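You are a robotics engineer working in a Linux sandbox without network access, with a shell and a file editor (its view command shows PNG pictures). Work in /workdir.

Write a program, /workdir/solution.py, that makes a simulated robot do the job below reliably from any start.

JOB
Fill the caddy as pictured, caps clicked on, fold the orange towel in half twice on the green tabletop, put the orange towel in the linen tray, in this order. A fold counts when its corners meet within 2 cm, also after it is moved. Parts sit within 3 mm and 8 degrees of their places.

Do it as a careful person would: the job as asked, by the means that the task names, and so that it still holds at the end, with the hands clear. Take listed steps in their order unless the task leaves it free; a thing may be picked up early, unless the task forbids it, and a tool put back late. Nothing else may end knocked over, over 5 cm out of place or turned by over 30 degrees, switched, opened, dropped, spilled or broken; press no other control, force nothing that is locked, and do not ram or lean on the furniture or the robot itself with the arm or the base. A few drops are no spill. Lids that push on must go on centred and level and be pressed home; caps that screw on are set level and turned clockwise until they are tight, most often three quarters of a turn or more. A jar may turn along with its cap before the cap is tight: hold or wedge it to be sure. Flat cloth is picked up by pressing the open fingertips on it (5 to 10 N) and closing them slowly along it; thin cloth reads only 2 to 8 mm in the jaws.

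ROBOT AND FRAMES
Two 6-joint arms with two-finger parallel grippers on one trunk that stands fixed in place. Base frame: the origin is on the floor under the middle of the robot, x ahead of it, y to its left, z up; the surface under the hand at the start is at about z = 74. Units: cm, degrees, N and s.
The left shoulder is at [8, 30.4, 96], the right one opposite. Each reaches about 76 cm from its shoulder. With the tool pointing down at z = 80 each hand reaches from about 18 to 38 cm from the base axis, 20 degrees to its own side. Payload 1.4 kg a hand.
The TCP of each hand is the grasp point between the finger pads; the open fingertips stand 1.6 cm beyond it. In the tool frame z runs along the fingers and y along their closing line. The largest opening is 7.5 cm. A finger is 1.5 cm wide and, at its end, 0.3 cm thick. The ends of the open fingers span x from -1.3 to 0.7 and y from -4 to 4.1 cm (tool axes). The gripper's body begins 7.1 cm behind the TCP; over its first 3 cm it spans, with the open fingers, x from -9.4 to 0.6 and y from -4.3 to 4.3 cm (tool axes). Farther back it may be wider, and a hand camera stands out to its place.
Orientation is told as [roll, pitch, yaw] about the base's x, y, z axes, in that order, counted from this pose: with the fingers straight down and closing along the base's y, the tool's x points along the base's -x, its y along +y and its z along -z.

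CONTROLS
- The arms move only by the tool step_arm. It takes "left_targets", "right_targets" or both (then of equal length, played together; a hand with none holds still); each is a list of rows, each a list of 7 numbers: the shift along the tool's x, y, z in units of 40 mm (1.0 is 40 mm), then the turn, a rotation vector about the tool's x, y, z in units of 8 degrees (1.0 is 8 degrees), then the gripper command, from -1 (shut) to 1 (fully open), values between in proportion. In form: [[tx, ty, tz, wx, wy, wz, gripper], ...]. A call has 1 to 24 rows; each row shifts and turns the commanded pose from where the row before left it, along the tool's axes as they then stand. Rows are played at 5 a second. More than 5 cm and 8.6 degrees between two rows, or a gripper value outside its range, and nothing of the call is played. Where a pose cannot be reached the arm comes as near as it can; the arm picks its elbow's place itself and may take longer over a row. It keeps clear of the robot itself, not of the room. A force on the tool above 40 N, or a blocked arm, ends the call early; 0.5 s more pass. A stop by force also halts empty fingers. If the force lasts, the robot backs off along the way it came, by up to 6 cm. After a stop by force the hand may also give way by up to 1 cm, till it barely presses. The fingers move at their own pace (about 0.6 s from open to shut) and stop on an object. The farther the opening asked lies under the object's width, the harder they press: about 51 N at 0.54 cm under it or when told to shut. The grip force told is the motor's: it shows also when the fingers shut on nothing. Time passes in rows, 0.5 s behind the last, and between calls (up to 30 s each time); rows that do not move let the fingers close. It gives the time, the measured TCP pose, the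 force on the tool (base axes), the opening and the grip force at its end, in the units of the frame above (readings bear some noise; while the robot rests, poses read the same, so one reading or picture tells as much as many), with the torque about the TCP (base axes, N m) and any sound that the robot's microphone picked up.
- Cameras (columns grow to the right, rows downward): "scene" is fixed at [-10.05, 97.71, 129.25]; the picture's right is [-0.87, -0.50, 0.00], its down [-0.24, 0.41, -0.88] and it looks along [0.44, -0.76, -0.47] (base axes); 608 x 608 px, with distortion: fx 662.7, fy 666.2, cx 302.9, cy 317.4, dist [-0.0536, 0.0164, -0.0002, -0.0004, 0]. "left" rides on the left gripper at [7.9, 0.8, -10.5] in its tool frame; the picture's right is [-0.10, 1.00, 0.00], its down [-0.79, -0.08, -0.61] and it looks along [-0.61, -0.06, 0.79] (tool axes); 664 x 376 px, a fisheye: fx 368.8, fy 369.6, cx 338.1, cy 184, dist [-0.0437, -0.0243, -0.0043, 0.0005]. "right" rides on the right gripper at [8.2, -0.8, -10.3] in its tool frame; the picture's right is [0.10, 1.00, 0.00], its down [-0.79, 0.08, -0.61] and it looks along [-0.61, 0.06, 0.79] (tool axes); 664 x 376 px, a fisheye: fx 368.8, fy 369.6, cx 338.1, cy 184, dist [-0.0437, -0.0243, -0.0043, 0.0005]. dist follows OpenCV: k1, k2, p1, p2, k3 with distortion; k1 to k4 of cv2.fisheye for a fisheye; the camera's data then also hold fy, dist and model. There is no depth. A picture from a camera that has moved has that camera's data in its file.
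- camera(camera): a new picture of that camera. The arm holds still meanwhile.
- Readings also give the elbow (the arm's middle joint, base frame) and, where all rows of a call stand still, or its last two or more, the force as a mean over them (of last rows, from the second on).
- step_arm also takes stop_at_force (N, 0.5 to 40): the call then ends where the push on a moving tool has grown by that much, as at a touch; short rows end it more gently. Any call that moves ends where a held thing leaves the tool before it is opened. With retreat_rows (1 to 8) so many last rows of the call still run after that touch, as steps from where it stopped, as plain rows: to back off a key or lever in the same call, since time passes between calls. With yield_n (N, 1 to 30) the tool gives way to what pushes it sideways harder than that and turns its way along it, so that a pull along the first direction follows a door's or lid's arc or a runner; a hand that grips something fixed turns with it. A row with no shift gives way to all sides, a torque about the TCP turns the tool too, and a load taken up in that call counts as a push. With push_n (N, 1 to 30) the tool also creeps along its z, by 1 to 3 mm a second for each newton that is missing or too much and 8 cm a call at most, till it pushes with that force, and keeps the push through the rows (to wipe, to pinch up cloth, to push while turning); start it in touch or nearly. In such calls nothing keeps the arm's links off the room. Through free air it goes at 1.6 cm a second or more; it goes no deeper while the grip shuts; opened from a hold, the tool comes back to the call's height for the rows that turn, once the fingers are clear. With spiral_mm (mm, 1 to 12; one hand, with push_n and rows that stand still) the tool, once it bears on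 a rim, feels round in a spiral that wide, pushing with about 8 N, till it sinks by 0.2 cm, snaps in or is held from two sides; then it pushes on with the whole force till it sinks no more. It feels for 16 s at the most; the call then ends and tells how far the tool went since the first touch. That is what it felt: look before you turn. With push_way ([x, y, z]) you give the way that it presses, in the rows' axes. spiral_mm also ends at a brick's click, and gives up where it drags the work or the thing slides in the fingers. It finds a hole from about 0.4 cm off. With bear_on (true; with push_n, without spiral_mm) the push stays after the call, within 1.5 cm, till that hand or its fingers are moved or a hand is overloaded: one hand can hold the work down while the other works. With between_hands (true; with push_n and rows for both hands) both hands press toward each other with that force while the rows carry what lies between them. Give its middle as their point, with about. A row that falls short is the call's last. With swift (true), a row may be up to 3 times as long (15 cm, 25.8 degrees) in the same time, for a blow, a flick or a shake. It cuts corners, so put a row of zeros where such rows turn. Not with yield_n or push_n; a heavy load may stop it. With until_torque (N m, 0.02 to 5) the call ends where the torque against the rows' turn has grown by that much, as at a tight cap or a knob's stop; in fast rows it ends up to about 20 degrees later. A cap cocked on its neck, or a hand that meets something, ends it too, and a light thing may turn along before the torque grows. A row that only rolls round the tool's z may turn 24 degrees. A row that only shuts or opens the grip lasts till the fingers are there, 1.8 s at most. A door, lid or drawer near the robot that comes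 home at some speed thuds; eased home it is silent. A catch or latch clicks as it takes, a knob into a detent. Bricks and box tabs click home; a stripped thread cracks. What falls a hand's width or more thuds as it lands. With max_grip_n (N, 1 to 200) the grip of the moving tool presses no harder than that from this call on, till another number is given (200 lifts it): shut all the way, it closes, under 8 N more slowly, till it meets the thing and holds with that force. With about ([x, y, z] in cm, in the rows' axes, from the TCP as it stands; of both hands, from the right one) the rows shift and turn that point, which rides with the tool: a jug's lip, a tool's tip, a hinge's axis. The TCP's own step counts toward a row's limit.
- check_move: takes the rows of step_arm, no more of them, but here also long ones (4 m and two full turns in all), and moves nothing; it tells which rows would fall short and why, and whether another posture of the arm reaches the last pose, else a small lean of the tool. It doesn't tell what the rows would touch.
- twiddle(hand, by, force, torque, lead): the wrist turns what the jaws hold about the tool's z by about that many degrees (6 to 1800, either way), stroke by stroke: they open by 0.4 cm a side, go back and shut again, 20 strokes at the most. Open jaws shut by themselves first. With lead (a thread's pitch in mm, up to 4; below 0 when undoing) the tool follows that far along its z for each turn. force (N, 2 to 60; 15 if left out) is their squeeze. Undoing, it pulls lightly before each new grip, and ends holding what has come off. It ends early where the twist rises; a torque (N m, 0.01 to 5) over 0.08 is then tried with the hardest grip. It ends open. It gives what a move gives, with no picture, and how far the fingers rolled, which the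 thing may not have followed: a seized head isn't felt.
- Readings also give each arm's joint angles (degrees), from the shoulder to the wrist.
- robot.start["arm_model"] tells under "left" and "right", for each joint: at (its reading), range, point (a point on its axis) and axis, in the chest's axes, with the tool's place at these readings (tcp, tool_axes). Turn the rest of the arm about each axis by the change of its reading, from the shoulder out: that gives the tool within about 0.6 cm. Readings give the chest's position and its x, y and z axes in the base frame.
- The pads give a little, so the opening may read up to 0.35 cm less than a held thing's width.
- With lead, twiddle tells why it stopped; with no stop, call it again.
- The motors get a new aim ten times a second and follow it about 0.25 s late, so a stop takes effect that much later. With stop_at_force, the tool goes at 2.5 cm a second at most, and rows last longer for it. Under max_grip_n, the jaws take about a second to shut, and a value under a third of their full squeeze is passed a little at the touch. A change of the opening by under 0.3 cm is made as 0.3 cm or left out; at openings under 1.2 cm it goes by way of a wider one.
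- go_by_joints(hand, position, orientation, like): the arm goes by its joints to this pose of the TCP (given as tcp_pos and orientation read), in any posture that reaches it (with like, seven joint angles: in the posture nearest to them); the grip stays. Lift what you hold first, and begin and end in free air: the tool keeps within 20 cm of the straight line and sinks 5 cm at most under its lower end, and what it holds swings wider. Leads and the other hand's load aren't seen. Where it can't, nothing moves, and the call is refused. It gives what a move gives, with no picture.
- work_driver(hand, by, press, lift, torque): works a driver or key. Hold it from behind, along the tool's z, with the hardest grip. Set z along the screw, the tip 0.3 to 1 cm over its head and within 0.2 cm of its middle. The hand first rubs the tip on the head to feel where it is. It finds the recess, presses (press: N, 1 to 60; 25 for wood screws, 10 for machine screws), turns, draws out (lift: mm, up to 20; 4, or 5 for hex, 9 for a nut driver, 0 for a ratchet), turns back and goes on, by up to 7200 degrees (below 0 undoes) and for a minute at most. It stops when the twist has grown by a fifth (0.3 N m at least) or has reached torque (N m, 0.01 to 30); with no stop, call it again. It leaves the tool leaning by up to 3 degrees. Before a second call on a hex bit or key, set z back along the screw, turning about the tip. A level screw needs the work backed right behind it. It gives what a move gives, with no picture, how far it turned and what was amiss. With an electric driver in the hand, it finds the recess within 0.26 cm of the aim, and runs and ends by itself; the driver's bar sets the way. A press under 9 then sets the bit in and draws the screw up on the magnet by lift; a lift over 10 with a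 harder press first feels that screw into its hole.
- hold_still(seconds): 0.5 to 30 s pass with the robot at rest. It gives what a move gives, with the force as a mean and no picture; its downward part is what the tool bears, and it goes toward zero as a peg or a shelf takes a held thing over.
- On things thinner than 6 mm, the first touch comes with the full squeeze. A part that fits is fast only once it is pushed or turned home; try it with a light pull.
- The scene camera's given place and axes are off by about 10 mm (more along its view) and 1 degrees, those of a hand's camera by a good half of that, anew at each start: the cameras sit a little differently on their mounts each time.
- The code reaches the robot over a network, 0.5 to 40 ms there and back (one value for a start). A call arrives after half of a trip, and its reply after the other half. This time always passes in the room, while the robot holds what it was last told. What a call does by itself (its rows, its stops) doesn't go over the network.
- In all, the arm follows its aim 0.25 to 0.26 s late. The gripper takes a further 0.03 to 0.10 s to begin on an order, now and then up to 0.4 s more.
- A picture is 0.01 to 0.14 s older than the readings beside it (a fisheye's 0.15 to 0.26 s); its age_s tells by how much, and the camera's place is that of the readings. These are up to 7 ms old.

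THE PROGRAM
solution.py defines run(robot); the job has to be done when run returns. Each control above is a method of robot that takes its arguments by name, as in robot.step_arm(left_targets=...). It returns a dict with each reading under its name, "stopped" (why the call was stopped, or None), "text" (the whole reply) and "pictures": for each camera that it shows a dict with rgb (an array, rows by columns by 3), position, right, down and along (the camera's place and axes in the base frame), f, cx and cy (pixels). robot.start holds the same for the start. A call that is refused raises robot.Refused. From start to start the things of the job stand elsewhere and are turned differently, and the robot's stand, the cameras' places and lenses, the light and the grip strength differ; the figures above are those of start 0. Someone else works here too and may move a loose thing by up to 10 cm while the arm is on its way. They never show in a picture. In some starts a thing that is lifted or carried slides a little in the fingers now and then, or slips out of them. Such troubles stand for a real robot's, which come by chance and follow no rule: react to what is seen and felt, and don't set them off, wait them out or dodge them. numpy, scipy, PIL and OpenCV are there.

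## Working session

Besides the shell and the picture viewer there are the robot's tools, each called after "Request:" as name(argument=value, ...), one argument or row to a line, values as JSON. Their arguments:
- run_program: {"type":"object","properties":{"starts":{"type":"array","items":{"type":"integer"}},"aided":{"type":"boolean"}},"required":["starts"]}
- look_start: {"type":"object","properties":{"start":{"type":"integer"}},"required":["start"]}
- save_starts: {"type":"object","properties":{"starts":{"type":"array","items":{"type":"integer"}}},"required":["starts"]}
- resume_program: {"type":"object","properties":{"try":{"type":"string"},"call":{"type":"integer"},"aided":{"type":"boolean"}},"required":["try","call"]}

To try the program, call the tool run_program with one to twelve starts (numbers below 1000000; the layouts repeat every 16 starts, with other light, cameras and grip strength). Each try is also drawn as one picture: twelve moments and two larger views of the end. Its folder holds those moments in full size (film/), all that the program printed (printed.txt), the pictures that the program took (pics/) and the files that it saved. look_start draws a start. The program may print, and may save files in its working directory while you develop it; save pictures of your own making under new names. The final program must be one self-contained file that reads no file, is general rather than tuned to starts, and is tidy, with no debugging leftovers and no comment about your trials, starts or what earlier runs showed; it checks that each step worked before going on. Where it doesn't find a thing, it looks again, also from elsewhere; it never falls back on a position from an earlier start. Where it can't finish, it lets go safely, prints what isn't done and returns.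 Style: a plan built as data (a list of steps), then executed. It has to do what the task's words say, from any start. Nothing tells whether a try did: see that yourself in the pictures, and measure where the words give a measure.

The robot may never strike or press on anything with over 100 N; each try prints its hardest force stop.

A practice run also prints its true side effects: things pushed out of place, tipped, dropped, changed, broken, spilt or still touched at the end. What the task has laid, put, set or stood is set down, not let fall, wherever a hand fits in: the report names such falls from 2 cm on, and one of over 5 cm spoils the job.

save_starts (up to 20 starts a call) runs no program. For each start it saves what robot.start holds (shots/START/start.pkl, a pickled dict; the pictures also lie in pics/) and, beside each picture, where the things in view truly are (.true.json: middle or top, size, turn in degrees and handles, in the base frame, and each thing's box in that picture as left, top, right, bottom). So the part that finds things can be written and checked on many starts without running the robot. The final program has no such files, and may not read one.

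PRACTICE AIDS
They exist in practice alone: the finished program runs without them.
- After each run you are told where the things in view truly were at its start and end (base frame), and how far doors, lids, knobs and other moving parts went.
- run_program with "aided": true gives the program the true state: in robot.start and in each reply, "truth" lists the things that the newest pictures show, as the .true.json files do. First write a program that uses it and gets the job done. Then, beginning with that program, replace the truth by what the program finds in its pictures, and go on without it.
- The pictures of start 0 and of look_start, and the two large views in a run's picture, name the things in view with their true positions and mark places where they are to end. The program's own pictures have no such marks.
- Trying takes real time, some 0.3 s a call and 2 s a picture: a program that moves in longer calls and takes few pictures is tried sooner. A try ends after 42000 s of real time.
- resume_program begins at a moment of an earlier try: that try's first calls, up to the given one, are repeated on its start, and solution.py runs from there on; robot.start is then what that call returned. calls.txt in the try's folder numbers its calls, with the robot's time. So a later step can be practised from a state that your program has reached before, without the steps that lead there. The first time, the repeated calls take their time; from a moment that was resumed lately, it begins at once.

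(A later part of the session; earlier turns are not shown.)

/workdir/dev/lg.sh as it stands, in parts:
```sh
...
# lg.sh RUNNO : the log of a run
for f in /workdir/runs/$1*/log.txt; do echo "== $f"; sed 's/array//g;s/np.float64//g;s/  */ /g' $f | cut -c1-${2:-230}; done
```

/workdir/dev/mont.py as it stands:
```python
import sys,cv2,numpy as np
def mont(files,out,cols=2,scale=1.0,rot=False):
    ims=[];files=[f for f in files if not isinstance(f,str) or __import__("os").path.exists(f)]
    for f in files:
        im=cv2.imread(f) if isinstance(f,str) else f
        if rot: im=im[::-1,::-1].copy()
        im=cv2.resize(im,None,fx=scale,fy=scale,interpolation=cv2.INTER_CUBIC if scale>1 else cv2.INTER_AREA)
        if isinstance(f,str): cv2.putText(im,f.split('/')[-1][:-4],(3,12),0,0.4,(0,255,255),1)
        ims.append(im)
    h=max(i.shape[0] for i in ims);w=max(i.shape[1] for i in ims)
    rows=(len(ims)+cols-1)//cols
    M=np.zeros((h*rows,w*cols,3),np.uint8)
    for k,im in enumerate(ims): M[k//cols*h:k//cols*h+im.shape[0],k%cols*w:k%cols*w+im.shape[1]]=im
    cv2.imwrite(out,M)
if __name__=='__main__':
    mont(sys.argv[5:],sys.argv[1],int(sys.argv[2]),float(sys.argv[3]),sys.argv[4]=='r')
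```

```bash
cd /workdir && cat dev/dbg.py dev/res.py dev/tdbg.py; for r in 070_start47 070_start37; do echo == $r; sed 's/array//g;s/np.float64//g;s/  */ /g' runs/$r/log.txt | awk '/STEP find the towel/{p=1} p' | cut -c1-220 | head -130; done
```

```text
import time,pickle
np.set_printoptions(suppress=True,linewidth=250,precision=2)
NAMES={'caddy':'shower caddy','blue bottle':'shampoo bottle','green bottle':'shower gel bottle','pink bottle':'conditioner bottle','mug':'tooth mug','blue cap':'blue bottle cap','green cap':'green bottle cap','pink cap':'pink bottle cap','soap':'guest soap','brush':'small nail brush','coin holder':'token holder','coin':'shower coin'}
TRUTH={};SNAPS=[];KEYS=set()
_print=print;LOG=open('log.txt','w')
def note(*a): _print('  [%d]'%(len(SNAPS)-1),*a,file=LOG,flush=True)
def print(*a): note('##',*a);_print(' '.join(map(str,a))[:150])
def snapshot(sc):
    return dict(bare=np.packbits(sc.bare),mean=sc.mean.copy(),cov=sc.cov.copy(),arms={a.name:{k:copy.deepcopy(v) for k,v in vars(a).items() if k not in('errors','index','kin')} for a in sc.rig.arms},
        things={n:(t.holder.name if t.holder else None,t.offset,t.placed,t.seated) for n,t in sc.things.items()})
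_look=Scene.look
def _look2(self,arm):
    rb=self.rig.robot;snap=snapshot(self);snap['arm']=arm.name
    class P:
        def camera(s,camera):
            p=rb.camera(camera=camera);snap['truth']=p.get('truth',[]);snap['pic']={k:v for k,v in p['pictures'][camera].items() if k!='rgb'};return p
    self.rig.robot=P()
    try: v=_look(self,arm)
    finally: self.rig.robot=rb
    for t in snap['truth']: TRUTH[t['name']]=t
    v.number=len(SNAPS);SNAPS.append(snap);cv2.imwrite('r%03d.png'%v.number,v.rgb[...,::-1].astype(np.uint8));return v
Scene.look=_look2
_update=Scene.update
def _update2(self,view,wanted=None):
    seen=_update(self,view,wanted)
    im=np.ascontiguousarray(view.rgb[...,::-1].astype(np.uint8))
    for t in self.things.values():
        if t.found:
            for x in outline(view,t.shape,t.pose(),self.around(view,t))[1]: cv2.circle(im,tuple(np.rint(x*16).astype(int)),10,(0,0,255) if t in seen else (255,255,0),-1,cv2.LINE_AA,4)
    cv2.imwrite('o%03d.jpg'%view.number,im[::-1,::-1])
    return seen
Scene.update=_update2
_take=Rig.take
def _take2(self,reply):
    new=[k for k in reply if not k.startswith(('left','right','chest')) and k not in('stopped','text','t','pictures','truth','stops so far')]
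    if new: note('REPLY t',reply.get('t'),{k:reply[k] for k in new})
    _take(self,reply)
Rig.take=_take2
def tru(n): return np.array(TRUTH[NAMES[n]]['centre']) if NAMES[n] in TRUTH else np.zeros(3)
def dump(): pickle.dump(SNAPS,open('snaps.pkl','wb'))
def resumed(robot,runs):
    class F: start=pickle.load(open('/workdir/shots/0/start.pkl','rb'))
    rig=Rig(F);sc=Scene(rig);rig.robot=robot
    name,pic=next(iter((robot.start.get('pictures') or {0:{'position':0}}).items()))
    allsn=[(norm(vec(*s['pic']['position'])-pic['position']),run,i,s) for run,i in runs for s in [pickle.load(open('/workdir/runs/%s/snaps.pkl'%run,'rb'))[i]]]
    d,run,i,snap=min(allsn,key=lambda e:e[0]);note('resumed',run,i,d)
    n=len(snap['mean']);sc.mean[:n]=snap['mean'];sc.cov[:n,:n]=snap['cov']
    for a in rig.arms: vars(a).update(copy.deepcopy(snap['arms'][a.name]))
    for n,(h,o,pl,se) in snap['things'].items():
        t=sc.things[n];t.holder=None if h is None else sc.things.get(h) or getattr(rig,h);t.offset=o;t.placed=pl;t.seated=se
    if 'bare' in snap: sc.bare=np.unpackbits(snap['bare'])[:sc.bare.size].reshape(sc.bare.shape)>0
    return rig,sc,snap
TDBG={'n':0,'k':0,'obj':None}
class Counted:
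    def __init__(s,robot): s.r=robot
    def __getattr__(s,name):
        f=getattr(s.r,name)
        if name in('start','Refused'): return f
        def g(**k):
            TDBG['n']+=1;r=f(**k)
            for t in r.get('truth') or []: TRUTH[t['name']]=t
            return r
        return g
_snapshot=snapshot
def snapshot(sc):
    d=_snapshot(sc);d['call']=TDBG['n']+1;o=TDBG['obj']
    if o is not None:
        d['state']={k:copy.deepcopy({a.name:x for a,x in v.items()} if isinstance(v,dict) else v) for k,v in vars(o).items() if k not in('rig','scene','hands','left','right','arms')}
    return d
def note(*a): _print('  [%d c%d]'%(len(SNAPS)-1,SNAPS[-1]['call'] if SNAPS else 0),*a,file=LOG,flush=True)
def truec(): return np.array(TRUTH['orange towel']['own_corners'])
def tell(label=''):
    t=TRUTH.get('orange towel');rig=TDBG['rig'];f=lambda v:' '.join('%.1f'%x for x in v)
    hands=['L',f(tip_of(rig.left)),rig.left.width,'R',f(tip_of(rig.right)),rig.right.width]
    if t is None: return note(label,*hands)
    C=truec();note(label,' | '.join(map(f,C)),'sides',f(np.linalg.norm(C-np.roll(C,-1,0),axis=1)),'open',t['lies_open'],*hands)
def shot(label=''):
    r=TDBG['rig'].robot.camera(camera='scene');cv2.imwrite('s%03d.png'%TDBG['k'],np.asarray(r['pictures']['scene']['rgb'])[...,::-1]);tell('s%d %s'%(TDBG['k'],label));TDBG['k']+=1
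def begin(robot,runs=()):
    """a fresh rig, or the state of the snapshot that the try is resumed from"""
    if len(robot.start.get('pictures') or ())>1:
        rig=Rig(Counted(robot));TDBG['rig']=rig;return rig,Scene(rig),None
    if not robot.start.get('pictures'):
        rig,sc,snap=resumed(robot,[RESUME[:2]]);rig.robot=Counted(robot);TDBG['rig']=rig;TDBG['n']=RESUME[2]
        for a in rig.arms: a.read(robot.start);a.restart(a.q);a.adrift=True;a.opening=a.width
        for a in rig.arms: rig.rise(a,a.pose()[2,3]+3)
        for t in snap['truth']: TRUTH[t['name']]=t
        return rig,sc,snap
    name,pic=next(iter(robot.start['pictures'].items()))
    def unlike(run,i): return np.abs(cv2.imread('/workdir/runs/%s/r%03d.png'%(run,i))[...,::-1].astype(float)-pic['rgb']).mean()
    close=[(run,i) for run in runs for i,s in enumerate(pickle.load(open('/workdir/runs/%s/snaps.pkl'%run,'rb'))) if norm(vec(*s['pic']['position'])-pic['position'])<0.3]
    rig,sc,snap=resumed(robot,[min(close,key=lambda e:unlike(*e))]);rig.robot=Counted(robot);TDBG['rig']=rig;TDBG['n']=snap.get('call',0)
    for t in snap['truth']: TRUTH[t['name']]=t
    return rig,sc,snap
def adopt(obj,snap):
    TDBG['obj']=obj
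    for k,v in (snap or {}).get('state',{}).items(): setattr(obj,k,{getattr(obj.rig,a):x for a,x in v.items()} if isinstance(v,dict) else v)
    return obj
== 070_start47
 [84 c242] STEP find the towel
 [94 c263] benches [(([ 35., -10.]), 0, (8.5)), (([28., -9.]), 0, (4.6))] [ 42.84 -14.44 74. ] [ 50.58 -52.2 -9.73]
 [94 c263] STEP make room for the towel
 [97 c270] took 2.94 [4.25 3.69 0.1 ] [ 0.1 -5.08 1.28] [-0. -5. 0.44] [ 0.14 0.03 -0.01]
 [97 c270] ## coin holder: the fingers missed it
 [98 c275] ## coin holder: it does not show where it was
 [101 c282] took 2.93 [5.87 5.88 0.35] [ 0.04 -20.48 1.32] [ -0. -20. 0.44] [ 0.05 0.01 -0.03]
 [101 c282] ## coin holder: the fingers missed it
 [104 c292] took 2.93 [3.39 3.39 0.6 ] [ 0.27 -35.27 0.96] [ -0. -35. 0.45] [0.01 0.01 0.03]
 [104 c292] ## coin holder: the fingers missed it
 [105 c298] ## coin holder: it does not show where it was
 [106 c301] ## coin holder: it does not show where it was
 [106 c301] ## make room for the towel: the coin holder could not be moved
 [106 c301] shift_holder:1477 < make_room:1485 < <lambda>:2365 < attempt:2378
 [106 c301] STEP make room for the towel
 [107 c305] ## coin holder: it does not show where it was
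 [108 c308] ## coin holder: it does not show where it was
 [111 c315] took 2.94 [5.87 5.88 0.35] [ 0.43 -20.31 1.08] [ 0. -20. 0.46] [0.06 0.01 0.11]
 [111 c315] ## coin holder: the fingers missed it
 [114 c325] took 2.94 [3.39 3.39 0.6 ] [ -0.29 -35.09 1. ] [ -0. -35. 0.46] [-0.18 -0.07 -0.12]
 [114 c325] ## coin holder: the fingers missed it
 [115 c332] ## coin holder: it does not show where it was
 [116 c335] ## coin holder: it does not show where it was
 [116 c335] ## make room for the towel: the coin holder could not be moved
 [116 c335] shift_holder:1477 < make_room:1485 < <lambda>:2365 < attempt:2378
 [116 c335] STEP spread the towel
 [120 c348] pinched right [ 51.25 -21.52] 56 -5 0.46
 [121 c355] pinched left [39.04 -6.51] 27 -5 0.7
 [121 c355] span 51.5 49.14308381725841
 [121 c355] s0 hang 25.9 7.7 80.5 | 25.0 -35.0 99.4 | 19.7 -26.4 87.1 | 19.8 13.9 100.0 sides 46.7 15.9 42.3 21.4 open 0.21 L 23.4 13.2 100.4 0.68 R 22.6 -34.0 100.0 0.46
 [121 c355] s1 laid 40.0 8.3 74.3 | 52.5 -31.5 77.9 | 41.3 -26.7 74.3 | 46.8 10.4 78.3 sides 41.9 12.7 37.7 8.2 open 0.36 L 50.2 9.5 78.4 0.68 R 50.2 -29.9 78.1 0.46
 [122 c379] corners left [35. 10.] [([39.9, 8.1], 92, 0.34, -26)]
 [123 c381] corners left [39.93 8.13] [([39.7, 8.2], 91, 0.18, -26)]
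 [123 c381] pinched left [43.77 7.94] -72 0 0.42
 [123 c381] span 48.62591167459111 46.18346184034071
 [123 c381] s2 hang 23.1 13.5 102.9 | 25.3 -33.4 102.3 | 20.8 -21.6 91.4 | 32.8 8.7 79.9 sides 47.0 16.7 34.6 25.4 open 0.22 L 23.0 12.5 103.2 0.42 R 23.1 -32.5 102.9 0.46
 [123 c381] s3 laid 50.4 11.0 78.0 | 52.5 -31.2 77.1 | 46.8 -22.6 74.3 | 43.1 14.2 74.6 sides 42.3 10.7 37.0 8.7 open 0.34 L 50.1 9.9 78.1 0.42 R 50.3 -29.8 77.8 0.46
 [124 c399] corners left [35. 10.] [([38.9, 12.0], 112, 0.72, -25)]
 [125 c401] corners left [38.85 12. ] [([37.9, 11.5], 103, 0.51, -19), ([42.7, 14.1], 100, 0.65, -106)]
 [125 c401] pinched left [42.03 11.41] -70 0 0.46
 [126 c407] corners right [ 35. -30.] [([43.3, -22.8], 101, 0.49, 9)]
 [127 c409] corners right [ 43.31 -22.83] [([43.0, -23.0], 121, 0.85, 13)]
 [127 c409] pinched right [ 47.09 -22.62] 74 0 0.46
 [127 c409] span 47.16025465212133 45.31772921556316
 [127 c409] s4 hang 30.4 4.2 91.1 | 25.1 -27.7 82.1 | 22.7 -31.3 102.6 | 23.6 13.8 98.9 sides 33.6 21.0 45.3 14.1 open 0.17 L 23.0 12.0 103.2 0.44 R 22.9 -32.2 102.9 0.46
 [127 c409] s5 laid 56.2 6.5 74.4 | 48.0 -28.8 74.3 | 50.4 -29.2 77.8 | 49.9 11.9 74.3 sides 36.2 4.3 41.3 8.3 open 0.31 L 50.1 9.8 77.9 0.44 R 50.7 -29.7 78.0 0.46
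 [128 c428] corners left [35. 10.] []
 [130 c432] pinched left [50.91 7.06] 49 -5 0.63
 [131 c438] corners right [ 35. -30.] [([40.3, -19.1], 116, 1.04, -5)]
 [133 c442] pinched right [ 45.99 -27.25] -34 -5 0.68
 [133 c442] span 44.92356689691649 43.72295465013315
 [133 c442] s6 hang 30.6 4.7 87.3 | 24.1 -30.9 100.3 | 28.7 -27.4 84.9 | 28.1 12.5 100.9 sides 38.5 16.4 43.0 15.9 open 0.25 L 22.8 11.0 103.3 0.59 R 22.9 -31.2 103.1 0.65
 [133 c442] s7 laid 60.3 5.5 74.3 | 50.7 -29.9 75.0 | 46.1 -28.3 74.3 | 55.7 10.8 75.7 sides 36.7 4.9 40.3 7.2 open 0.33 L 50.4 9.6 78.3 0.59 R 50.0 -30.0 78.1 0.63
 [134 c460] corners left [35. 10.] []
 [136 c464] pinched left [48.84 5.16] 31 -5 0.84
 [137 c470] corners right [ 35. -30.] []
 [139 c474] pinched right [ 48.05 -26.69] -43 -5 0.68
 [139 c474] span 39.4620951643451 37.71425732738233
 [139 c474] s8 hang 32.4 4.1 89.6 | 26.7 -28.7 101.2 | 29.7 -25.6 84.1 | 30.8 9.3 102.8 sides 35.3 17.6 39.6 14.3 open 0.25 L 23.1 7.5 103.2 0.8 R 23.3 -28.1 103.1 0.67
 [139 c474] s9 laid 60.5 3.6 74.3 | 53.0 -29.2 75.6 | 50.7 -25.4 74.3 | 57.6 9.0 77.2 sides 33.7 4.6 35.2 6.8 open 0.29 L 49.9 7.6 77.9 0.78 R 50.0 -28.4 78.1 0.67
 [139 c474] ASTRAY ["left hand out of reach, approached as far as the arm can: row 1 (row 1: the arm can't take that pose from this posture; short by 0.0 cm and 3.0 degrees)"] [([-0.03, 0.96, -1.04, 0.92, 3.58, -0.39]), 
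 [139 c474] ## spread the towel: the arm did not follow
 [139 c474] send:414 < set_jaws:442 < spread:2212 < attempt:2378
 [139 c474] STEP spread the towel
 [143 c506] pinched right [ 53.05 -32.1 ] 12 -5 0.27
 [144 c513] pinched left [51.7 11.19] -17 -5 0.0
 [145 c519] pinched left [51.67 8.12] 11 -5 0.67
 [145 c519] span 51.5 50.07339392895544
 [145 c519] s10 hang 24.5 8.7 85.1 | 22.6 -33.0 95.0 | 27.5 -27.2 83.9 | 25.2 14.1 100.6 sides 42.9 13.4 44.6 16.4 open 0.27 L 23.0 14.0 100.2 0.67 R 22.5 -34.4 99.8 0.27
 [145 c519] s11 laid 47.0 6.8 74.3 | 50.7 -32.6 74.9 | 47.1 -27.3 74.3 | 52.1 9.9 78.4 sides 39.6 6.4 37.8 7.2 open 0.35 L 49.9 9.9 77.9 0.65 R 50.1 -30.5 78.1 0.27
 [146 c543] corners left [35. 10.] [([46.6, 18.0], 90, 0.23, -104)]
 [148 c547] pinched left [44.91 8.57] 40 -5 0.65
 [148 c547] span 49.85067971931038 47.84376545728501
 [148 c547] s12 hang 31.4 8.9 88.3 | 23.8 -31.4 98.7 | 28.1 -27.6 87.5 | 30.3 15.7 101.7 sides 42.3 12.6 45.6 15.1 open 0.27 L 23.0 13.0 103.1 0.63 R 22.7 -33.3 103.2 0.27
 [148 c547] s13 laid 54.5 10.3 74.2 | 50.8 -31.0 74.7 | 49.4 -27.7 74.3 | 56.3 13.9 77.9 sides 41.5 3.6 42.3 5.5 open 0.36 L 49.7 10.2 77.5 0.61 R 49.9 -30.1 78.2 0.27
 [149 c565] corners left [35. 10.] []
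 [151 c569] pinched left [48.19 6.89] 37 -5 0.7
 [152 c575] corners right [ 35. -30.] []
 [154 c579] pinched right [ 47.08 -27.72] -43 -5 0.47
 [154 c579] span 40.334733608732535 38.74231810465938
 [154 c579] s14 hang 31.8 7.5 89.5 | 26.4 -28.1 100.7 | 32.7 -25.6 87.6 | 28.1 11.3 94.0 sides 37.7 14.7 37.7 7.0 open 0.27 L 22.8 8.3 103.0 0.68 R 22.7 -28.9 103.1 0.47
 [154 c579] s15 laid 59.0 8.4 74.3 | 53.2 -28.1 74.8 | 52.2 -26.1 74.3 | 57.3 11.8 74.3 sides 37.0 2.3 38.2 3.8 open 0.3 L 49.9 8.3 78.0 0.68 R 50.1 -28.7 78.0 0.47
 [154 c579] ASTRAY ["left hand out of reach, approached as far as the arm can: row 1 (row 1: the arm can't take that pose from this posture; short by 0.0 cm and 3.0 degrees)"] [([ 0.34, 1.07, -1.54, 1.9 , 3.52, -0.27]), 
 [154 c579] ## spread the towel: the arm did not follow
 [154 c579] send:414 < set_jaws:442 < spread:2212 < attempt:2378
 [154 c579] STEP put the coin holder back
 [155 c602] ## coin holder: it does not show where it was
 [156 c605] ## coin holder: it does not show where it was
 [157 c608] ## coin holder: it does not show where it was
 [158 c611] ## coin holder: it does not show where it was
 [159 c614] ## coin holder: it does not show where it was
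 [160 c617] ## coin holder: it does not show where it was
 [160 c617] ## put the coin holder back: the coin holder could not be moved
 [160 c617] shift_holder:1477 < put_back:1490 < attempt:2378
 [160 c617] STEP put the coin holder back
 [161 c621] ## coin holder: it does not show where it was
 [162 c624] ## coin holder: it does not show where it was
 [163 c627] ## coin holder: it does not show where it was
 [164 c630] ## coin holder: it does not show where it was
 [165 c633] ## coin holder: it does not show where it was
 [166 c636] ## coin holder: it does not show where it was
 [166 c636] ## put the coin holder back: the coin holder could not be moved
 [166 c636] shift_holder:1477 < put_back:1490 < attempt:2378
 [166 c636] STEP take the hands away
 [166 c636] ## left: ['make room for the towel', 'spread the towel', 'fold the towel once', 'fold the towel again', 'put the towel in the tray', 'put the coin holder back']
== 070_start37
 [92 c268] STEP find the towel
 [102 c289] benches [(([35., 0.]), 0, (6.2)), (([28., 4.]), 0, (5.9))] [50.82 -6.22 74. ] [ 38.75 -38.22 -2.15]
 [102 c289] STEP make room for the towel
 [105 c296] took 0.9 [5.74 4.26 0.37] [ 0. -5.05 -24.59] [-0. -5. -1.36] [-0.02 -0.02 0. ]
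 [108 c306] STEP spread the towel
 [112 c317] pinched right [ 54.77 -14.42] 37 -15 0.43
 [113 c324] pinched left [45.81 4.45] 47 -5 0.35
 [113 c324] span 54.0 52.466249384769796
 [113 c324] s0 hang 20.4 13.2 75.5 | 24.5 -27.4 97.2 | 17.7 -16.4 88.7 | 20.8 27.2 98.2 sides 46.2 15.5 44.7 26.7 open 0.21 L 23.3 25.5 100.2 0.35 R 23.2 -25.3 100.4 0.43
 [113 c324] s1 laid 28.1 14.5 74.3 | 50.3 -22.1 74.3 | 40.2 -16.5 74.3 | 47.9 22.7 76.2 sides 42.8 11.5 40.0 21.5 open 0.52 L 50.2 20.2 78.1 0.31 R 49.8 -20.3 77.9 0.43
 [114 c349] corners left [35. 20.] [([29.6, 13.2], 91, 0.21, -19)]
 [115 c351] corners left [29.63 13.24] [([29.6, 13.1], 90, 0.16, -20)]
 [115 c351] pinched left [33.65 13.35] -65 0 0.43
 [115 c351] span 47.38404298917721 45.54117384114296
 [115 c351] s2 hang 21.4 24.0 102.8 | 23.6 -23.4 99.1 | 32.7 -24.9 84.1 | 21.5 21.9 77.1 sides 47.6 17.6 48.6 25.8 open 0.22 L 23.3 22.4 103.1 0.43 R 22.7 -22.4 103.0 0.43
 [115 c351] s3 laid 48.5 22.8 78.0 | 50.4 -22.0 74.8 | 42.3 -27.1 74.3 | 29.7 20.9 74.3 sides 45.0 9.6 49.6 19.3 open 0.63 L 50.4 19.9 78.1 0.43 R 49.9 -20.3 77.9 0.43
 [116 c369] corners left [35. 20.] [([31.6, 19.7], 88, 0.24, -37)]
 [117 c371] corners left [31.62 19.65] [([31.4, 19.6], 89, 0.23, -37)]
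 [117 c371] pinched left [35.36 18.64] -82 0 0.43
 [118 c377] corners right [ 35. -20.] [([41.1, -27.0], 92, 0.3, 63)]
 [119 c379] corners right [ 41.08 -27. ] []
 [121 c383] pinched right [ 42.46 -19.61] -41 -5 0.35
 [121 c383] span 43.756533097626765 41.30175625029959
 [121 c383] s4 hang 22.5 24.0 77.2 | 26.3 -23.1 74.3 | 28.5 -20.4 103.4 | 21.3 21.6 102.8 sides 47.3 29.3 42.6 25.7 open 0.08 L 23.2 20.1 103.1 0.39 R 22.9 -20.4 103.1 0.31
 [121 c383] s5 laid 29.4 24.0 74.3 | 28.9 -25.7 74.3 | 53.9 -18.5 75.1 | 48.7 22.1 78.3 sides 49.7 26.0 41.1 19.8 open 0.79 L 50.5 19.5 78.2 0.39 R 49.9 -20.0 77.8 0.31
 [122 c399] corners left [35. 20.] [([31.4, 22.7], 91, 0.24, -50)]
 [123 c401] corners left [31.35 22.74] [([31.2, 22.7], 92, 0.23, -50)]
 [123 c401] pinched left [34.8 20.77] -96 0 0.43
 [124 c407] corners right [ 35. -20.] []
 [126 c411] pinched right [ 31.65 -21.37] -54 -25 0.43
 [126 c411] span 45.059302565462225 43.41435882701881
 [126 c411] s6 hang 21.5 23.1 102.9 | 25.1 -20.9 102.4 | 31.5 -23.1 77.9 | 21.8 24.0 77.5 sides 44.1 25.4 48.1 25.4 open 0.17 L 23.3 21.2 103.2 0.43 R 22.9 -21.2 103.2 0.43
 [126 c411] s7 laid 48.6 23.0 78.3 | 51.7 -19.9 76.8 | 34.1 -26.0 74.3 | 29.1 23.2 74.3 sides 43.0 18.8 49.5 19.9 open 0.73 L 50.4 20.0 78.2 0.43 R 49.7 -20.1 77.8 0.43
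 [127 c426] corners left [35. 20.] [([31.0, 22.0], 92, 0.31, -44)]
 [128 c428] corners left [31.04 21.95] [([30.8, 21.9], 92, 0.27, -45)]
 [128 c428] pinched left [34.61 20.35] -91 0 0.43
 [129 c434] corners right [ 35. -20.] [([33.3, -26.1], 96, 0.31, 52)]
 [130 c436] corners right [ 33.25 -26.12] []
 [132 c440] pinched right [ 36.35 -20.67] -59 -15 0.39
 [132 c440] span 43.62482932303504 41.97107624526671
 [132 c440] s8 hang 21.3 23.6 77.2 | 27.4 -23.7 77.6 | 26.3 -21.4 102.3 | 21.5 22.4 103.0 sides 47.7 24.8 44.1 25.8 open 0.11 L 23.3 20.7 103.3 0.43 R 22.7 -20.4 103.2 0.39
 [132 c440] s9 laid 29.1 23.1 74.3 | 32.6 -26.1 74.3 | 53.5 -20.7 76.7 | 48.4 22.7 78.3 sides 49.3 21.7 43.7 19.7 open 0.74 L 50.3 19.8 78.1 0.43 R 50.0 -19.9 77.9 0.39
 [133 c455] corners left [35. 20.] [([31.1, 21.8], 93, 0.22, -45)]
 [134 c457] corners left [31.09 21.84] [([30.9, 21.8], 93, 0.21, -46)]
 [134 c457] pinched left [34.65 20.11] -92 0 0.43
 [135 c463] corners right [ 35. -20.] [([31.7, -26.2], 96, 0.31, 53)]
 [136 c465] corners right [ 31.74 -26.23] []
 [138 c469] pinched right [ 34.95 -20.84] -61 -15 0.47
 [138 c469] span 45.79705635056879 43.056535357629244
 [138 c469] s10 hang 21.5 22.9 102.9 | 27.0 -21.7 102.3 | 31.1 -22.3 77.6 | 20.3 23.3 77.4 sides 44.9 25.0 46.9 25.5 open 0.12 L 23.4 20.9 103.2 0.43 R 23.1 -21.2 103.1 0.47
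 [138 c469] s11 laid 48.6 23.0 78.4 | 53.7 -20.5 76.6 | 34.6 -26.5 74.3 | 29.5 22.6 74.3 sides 43.8 20.2 49.4 19.5 open 0.74 L 50.5 19.8 78.2 0.43 R 50.0 -20.0 77.7 0.47
 [139 c485] corners left [35. 20.] [([31.5, 21.3], 97, 0.34, -43)]
 [140 c487] corners left [31.51 21.3 ] [([31.2, 21.2], 95, 0.26, -43)]
 [140 c487] pinched left [34.95 19.65] -90 0 0.43
 [141 c493] corners right [ 35. -20.] [([33.7, -26.5], 92, 0.28, 54)]
 [142 c495] corners right [ 33.69 -26.53] []
 [144 c499] pinched right [ 36.77 -21.05] -57 -20 0.39
 [144 c499] span 45.83913166590273 43.043858538190825
 [144 c499] s12 hang 19.8 23.4 77.1 | 28.9 -24.1 77.5 | 26.8 -20.9 102.1 | 21.6 22.8 102.8 sides 48.4 24.9 44.0 25.8 open 0.12 L 23.5 20.8 103.1 0.43 R 23.1 -21.1 103.0 0.39
 [144 c499] s13 laid 29.6 23.3 74.3 | 33.4 -26.2 74.3 | 53.5 -19.8 76.7 | 48.7 22.8 78.4 sides 49.6 21.2 42.9 19.5 open 0.74 L 50.6 19.8 78.3 0.43 R 50.0 -19.9 77.8 0.39
 [145 c515] corners left [35. 20.] [([31.6, 21.9], 92, 0.23, -45)]
 [146 c517] corners left [31.56 21.95] [([31.2, 21.9], 92, 0.21, -46)]
 [146 c517] pinched left [35. 20.31] -92 0 0.43
 [147 c523] corners right [ 35. -20.] [([32.3, -26.1], 92, 0.21, 54)]
 [148 c525] corners right [ 32.32 -26.09] []
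 [150 c529] pinched right [ 35.53 -20.5 ] -64 -10 0.47
 [150 c529] ## spread the towel: the towel will not spread
 [150 c529] spread:2216 < attempt:2378
 [150 c529] STEP spread the towel
 [154 c547] pinched right [ 51.59 -22.07] 40 -5 0.27
 [155 c554] pinched left [33.1 20.83] 35 -5 0.0
 [156 c560] pinched left [34.79 18.77] 17 -5 0.43
 [156 c560] span 56.5 54.868408403901064
 [156 c560] s14 hang 18.5 27.3 100.1 | 26.2 -13.8 80.0 | 21.1 -26.6 98.7 | 29.8 15.2 82.0 sides 46.4 23.2 45.8 24.5 open 0.24 L 22.6 26.5 99.9 0.39 R 22.7 -26.6 99.9 0.27
 [156 c560] s15 laid 46.8 21.4 78.6 | 38.8 -14.3 74.3 | 48.4 -21.3 77.1 | 51.1 18.7 74.3 sides 36.8 12.2 40.2 6.7 open 0.35 L 50.4 19.9 78.3 0.39 R 50.0 -20.4 77.8 0.27
 [157 c586] corners left [35. 20.] [([46.0, 17.1], 111, 1.01, -11)]
 [159 c590] pinched left [50.05 15.55] 64 -5 0.78
 [159 c590] span 45.94664095087459 43.900254893309125
 [159 c590] s16 hang 26.5 28.9 103.4 | 23.8 -6.4 84.8 | 21.2 -21.1 101.5 | 25.4 22.8 99.1 sides 40.0 22.4 44.2 7.5 open 0.21 L 23.6 21.2 103.0 0.78 R 22.7 -21.5 103.1 0.27
 [159 c590] s17 laid 58.8 26.4 79.2 | 43.6 -6.9 74.3 | 47.9 -20.0 76.4 | 50.8 24.0 75.2 sides 36.9 13.9 44.1 9.3 open 0.28 L 50.4 19.5 78.2 0.78 R 49.7 -20.1 77.8 0.27
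 [160 c608] corners left [35. 20.] []
 [162 c612] pinched left [48.34 17.01] 39 -5 0.78
 [163 c618] corners right [ 35. -20.] [([43.1, -6.5], 89, 0.39, 23), ([45.8, -18.5], 81, 0.58, 16)]
 [164 c620] corners right [ 45.83 -18.54] [([45.7, -18.6], 92, 0.23, 22)]
 [164 c620] pinched right [ 49.8 -18.65] 68 0 0.43
 [164 c620] span 41.36269422986256 40.03096799745349
 [164 c620] s18 hang 24.2 26.7 96.8 | 18.8 -3.6 82.7 | 24.0 -20.1 103.9 | 23.9 22.5 97.4 sides 33.9 27.4 43.1 4.3 open 0.2 L 23.2 19.5 102.8 0.74 R 23.1 -19.5 103.2 0.43
 [164 c620] s19 laid 60.6 26.5 76.5 | 38.8 -3.1 74.3 | 51.0 -20.0 78.5 | 51.4 24.0 74.3 sides 36.8 21.3 44.2 9.8 open 0.27 L 50.5 19.2 78.2 0.7 R 50.1 -19.4 77.8 0.43
 [165 c636] corners left [35. 20.] []
 [167 c640] pinched left [49.49 16.25] 34 -5 0.78
 [168 c646] corners right [ 35. -20.] []
 [170 c650] pinched right [ 52.32 -14.88] -24 -5 0.47
 [170 c650] span 36.37043665377371 34.23609743598651
 [170 c650] s20 hang 28.8 25.0 97.4 | 17.8 -3.4 83.9 | 27.1 -16.6 103.9 | 26.2 19.3 97.8 sides 33.3 25.7 36.4 6.3 open 0.19 L 23.3 16.4 103.1 0.78 R 22.8 -16.6 103.1 0.47
 [170 c650] s21 laid 62.9 22.2 75.5 | 38.8 -3.0 74.3 | 54.3 -16.4 78.4 | 53.7 21.5 74.3 sides 34.9 20.9 38.1 9.3 open 0.25 L 50.3 16.2 78.2 0.78 R 50.1 -16.6 77.8 0.47
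 [171 c666] corners left [35. 20.] []
 [173 c670] pinched left [50.25 14.6 ] 30 -5 0.78
 [174 c676] corners right [ 35. -20.] []
 [176 c680] pinched right [ 49.26 -16.61] -30 -5 0.66
 [176 c680] span 36.50224878958454 34.057266178096704
 [176 c680] s22 hang 28.7 24.4 97.2 | 23.3 -3.1 84.7 | 27.7 -16.5 103.9 | 25.5 18.8 97.6 sides 30.7 23.8 35.9 6.5 open 0.19 L 23.0 16.2 102.9 0.78 R 22.8 -16.5 103.2 0.66
 [176 c680] s23 laid 62.7 21.5 75.2 | 42.2 -3.5 74.3 | 55.0 -16.4 78.2 | 53.3 20.5 74.5 sides 32.3 18.6 37.1 9.5 open 0.24 L 50.4 15.8 77.9 0.78 R 50.0 -16.5 77.8 0.66
 [176 c680] ASTRAY ["right hand out of reach, approached as far as the arm can: row 1 (row 1: the arm can't take that pose from this posture; short by 0.0 cm and 3.0 degrees)"] [([-0.45, -0.38, 0.94, 0.24, 0.79, -0.67]),
 [176 c680] ## spread the towel: the arm did not follow
 [176 c680] send:414 < set_jaws:442 < spread:2212 < attempt:2378
 [176 c680] STEP put the coin holder back
 [179 c707] took 2.92 [4.41 6.28 0.38] [ -0.27 -5.08 -24.7 ] [-0. -5. -1.38] [ 0. 0.09 -0.14]
 [179 c707] ## coin holder: the fingers missed it
 [182 c717] took 0.9 [2.73 5.18 0.62] [ -0.27 9.91 -25.92] [-0. 10. -1.37] [ 0.01 -0.09 0.09]
 [185 c729] STEP take the hands away
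 [185 c729] ## left: ['spread the towel', 'fold the towel once', 'fold the towel again', 'put the towel in the tray']
```

```bash
cd /workdir && cat dev/mm.py; python3 dev/mm.py 070_start37 3 0.9 r116 r117 r118 r119 r124 r130 && cp v/m.png v/m1.png; python3 dev/mm.py 070_start47 4 0.8 s0 s1 s2 s3 s4 s5 s10 s11
```

```text
"""mm.py RUNNO COLS SCALE r4 s2 ... : montage of hand (upright) and cropped scene pictures"""
import sys,glob;sys.path.insert(0,'/workdir/dev')
from mont import mont
import cv2
R=glob.glob('/workdir/runs/%s*/'%sys.argv[1])[0];ims=[]
for k in sys.argv[4:]:
    im=cv2.imread(R+'%s%03d.%s'%(k[0].lower(),int(k[1:]),'jpg' if k[0]=='o' else 'png'))
    if im is None: continue
    im=im[::-1,::-1].copy() if k[0]=='r' else im if k[0]=='o' else cv2.resize(im[0:344] if k[0]=='S' else im[130:400,70:547],(664,376))
    cv2.putText(im,k,(3,16),0,0.6,(0,255,255),1);ims.append(im)
mont(ims,'/workdir/v/m.png',int(sys.argv[2]),float(sys.argv[3]))
```

View /workdir/v/m1.png

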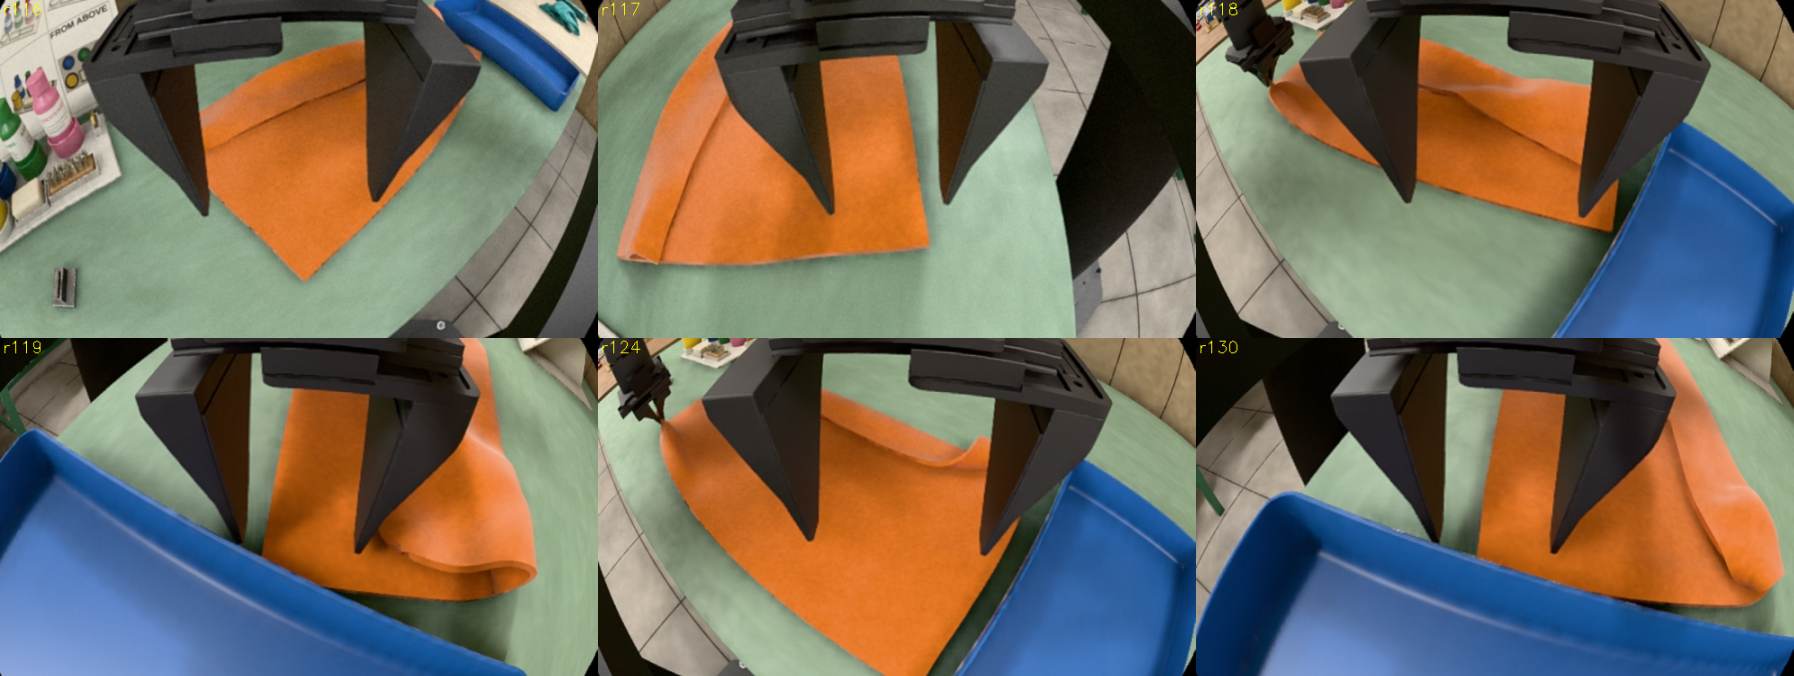

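View /workdir/v/m.png

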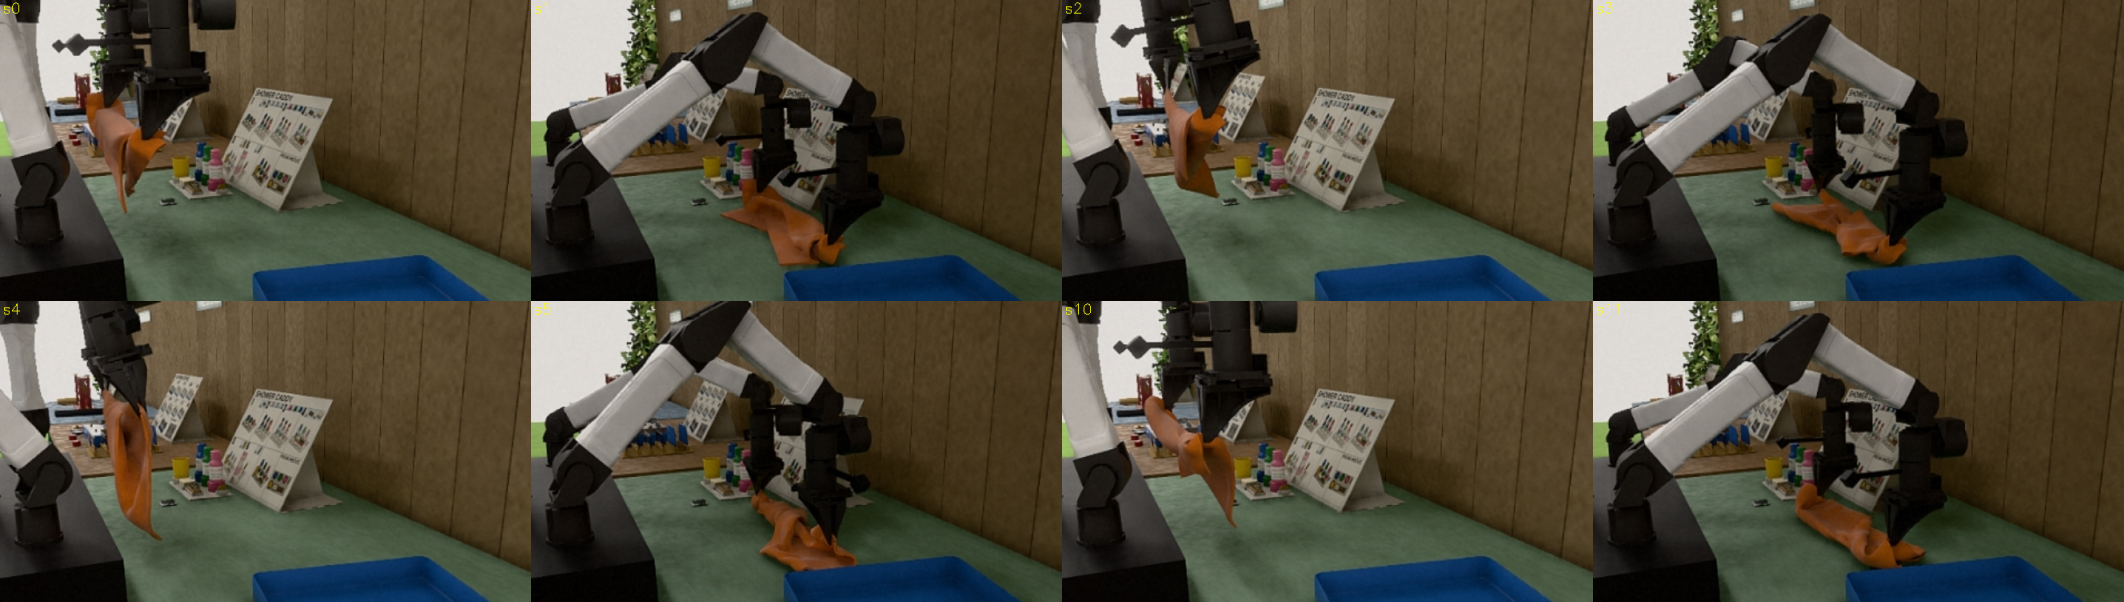

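```bash
cd /workdir; python3 dev/mm.py 070_start47 3 1.0 r117 r118 r119 r120 r121 r122 && cp v/m.png v/m1.png; python3 dev/mm.py 070_start37 3 1.0 r109 r110 r111 r112 r113 r114
```

```text
(no output)
```

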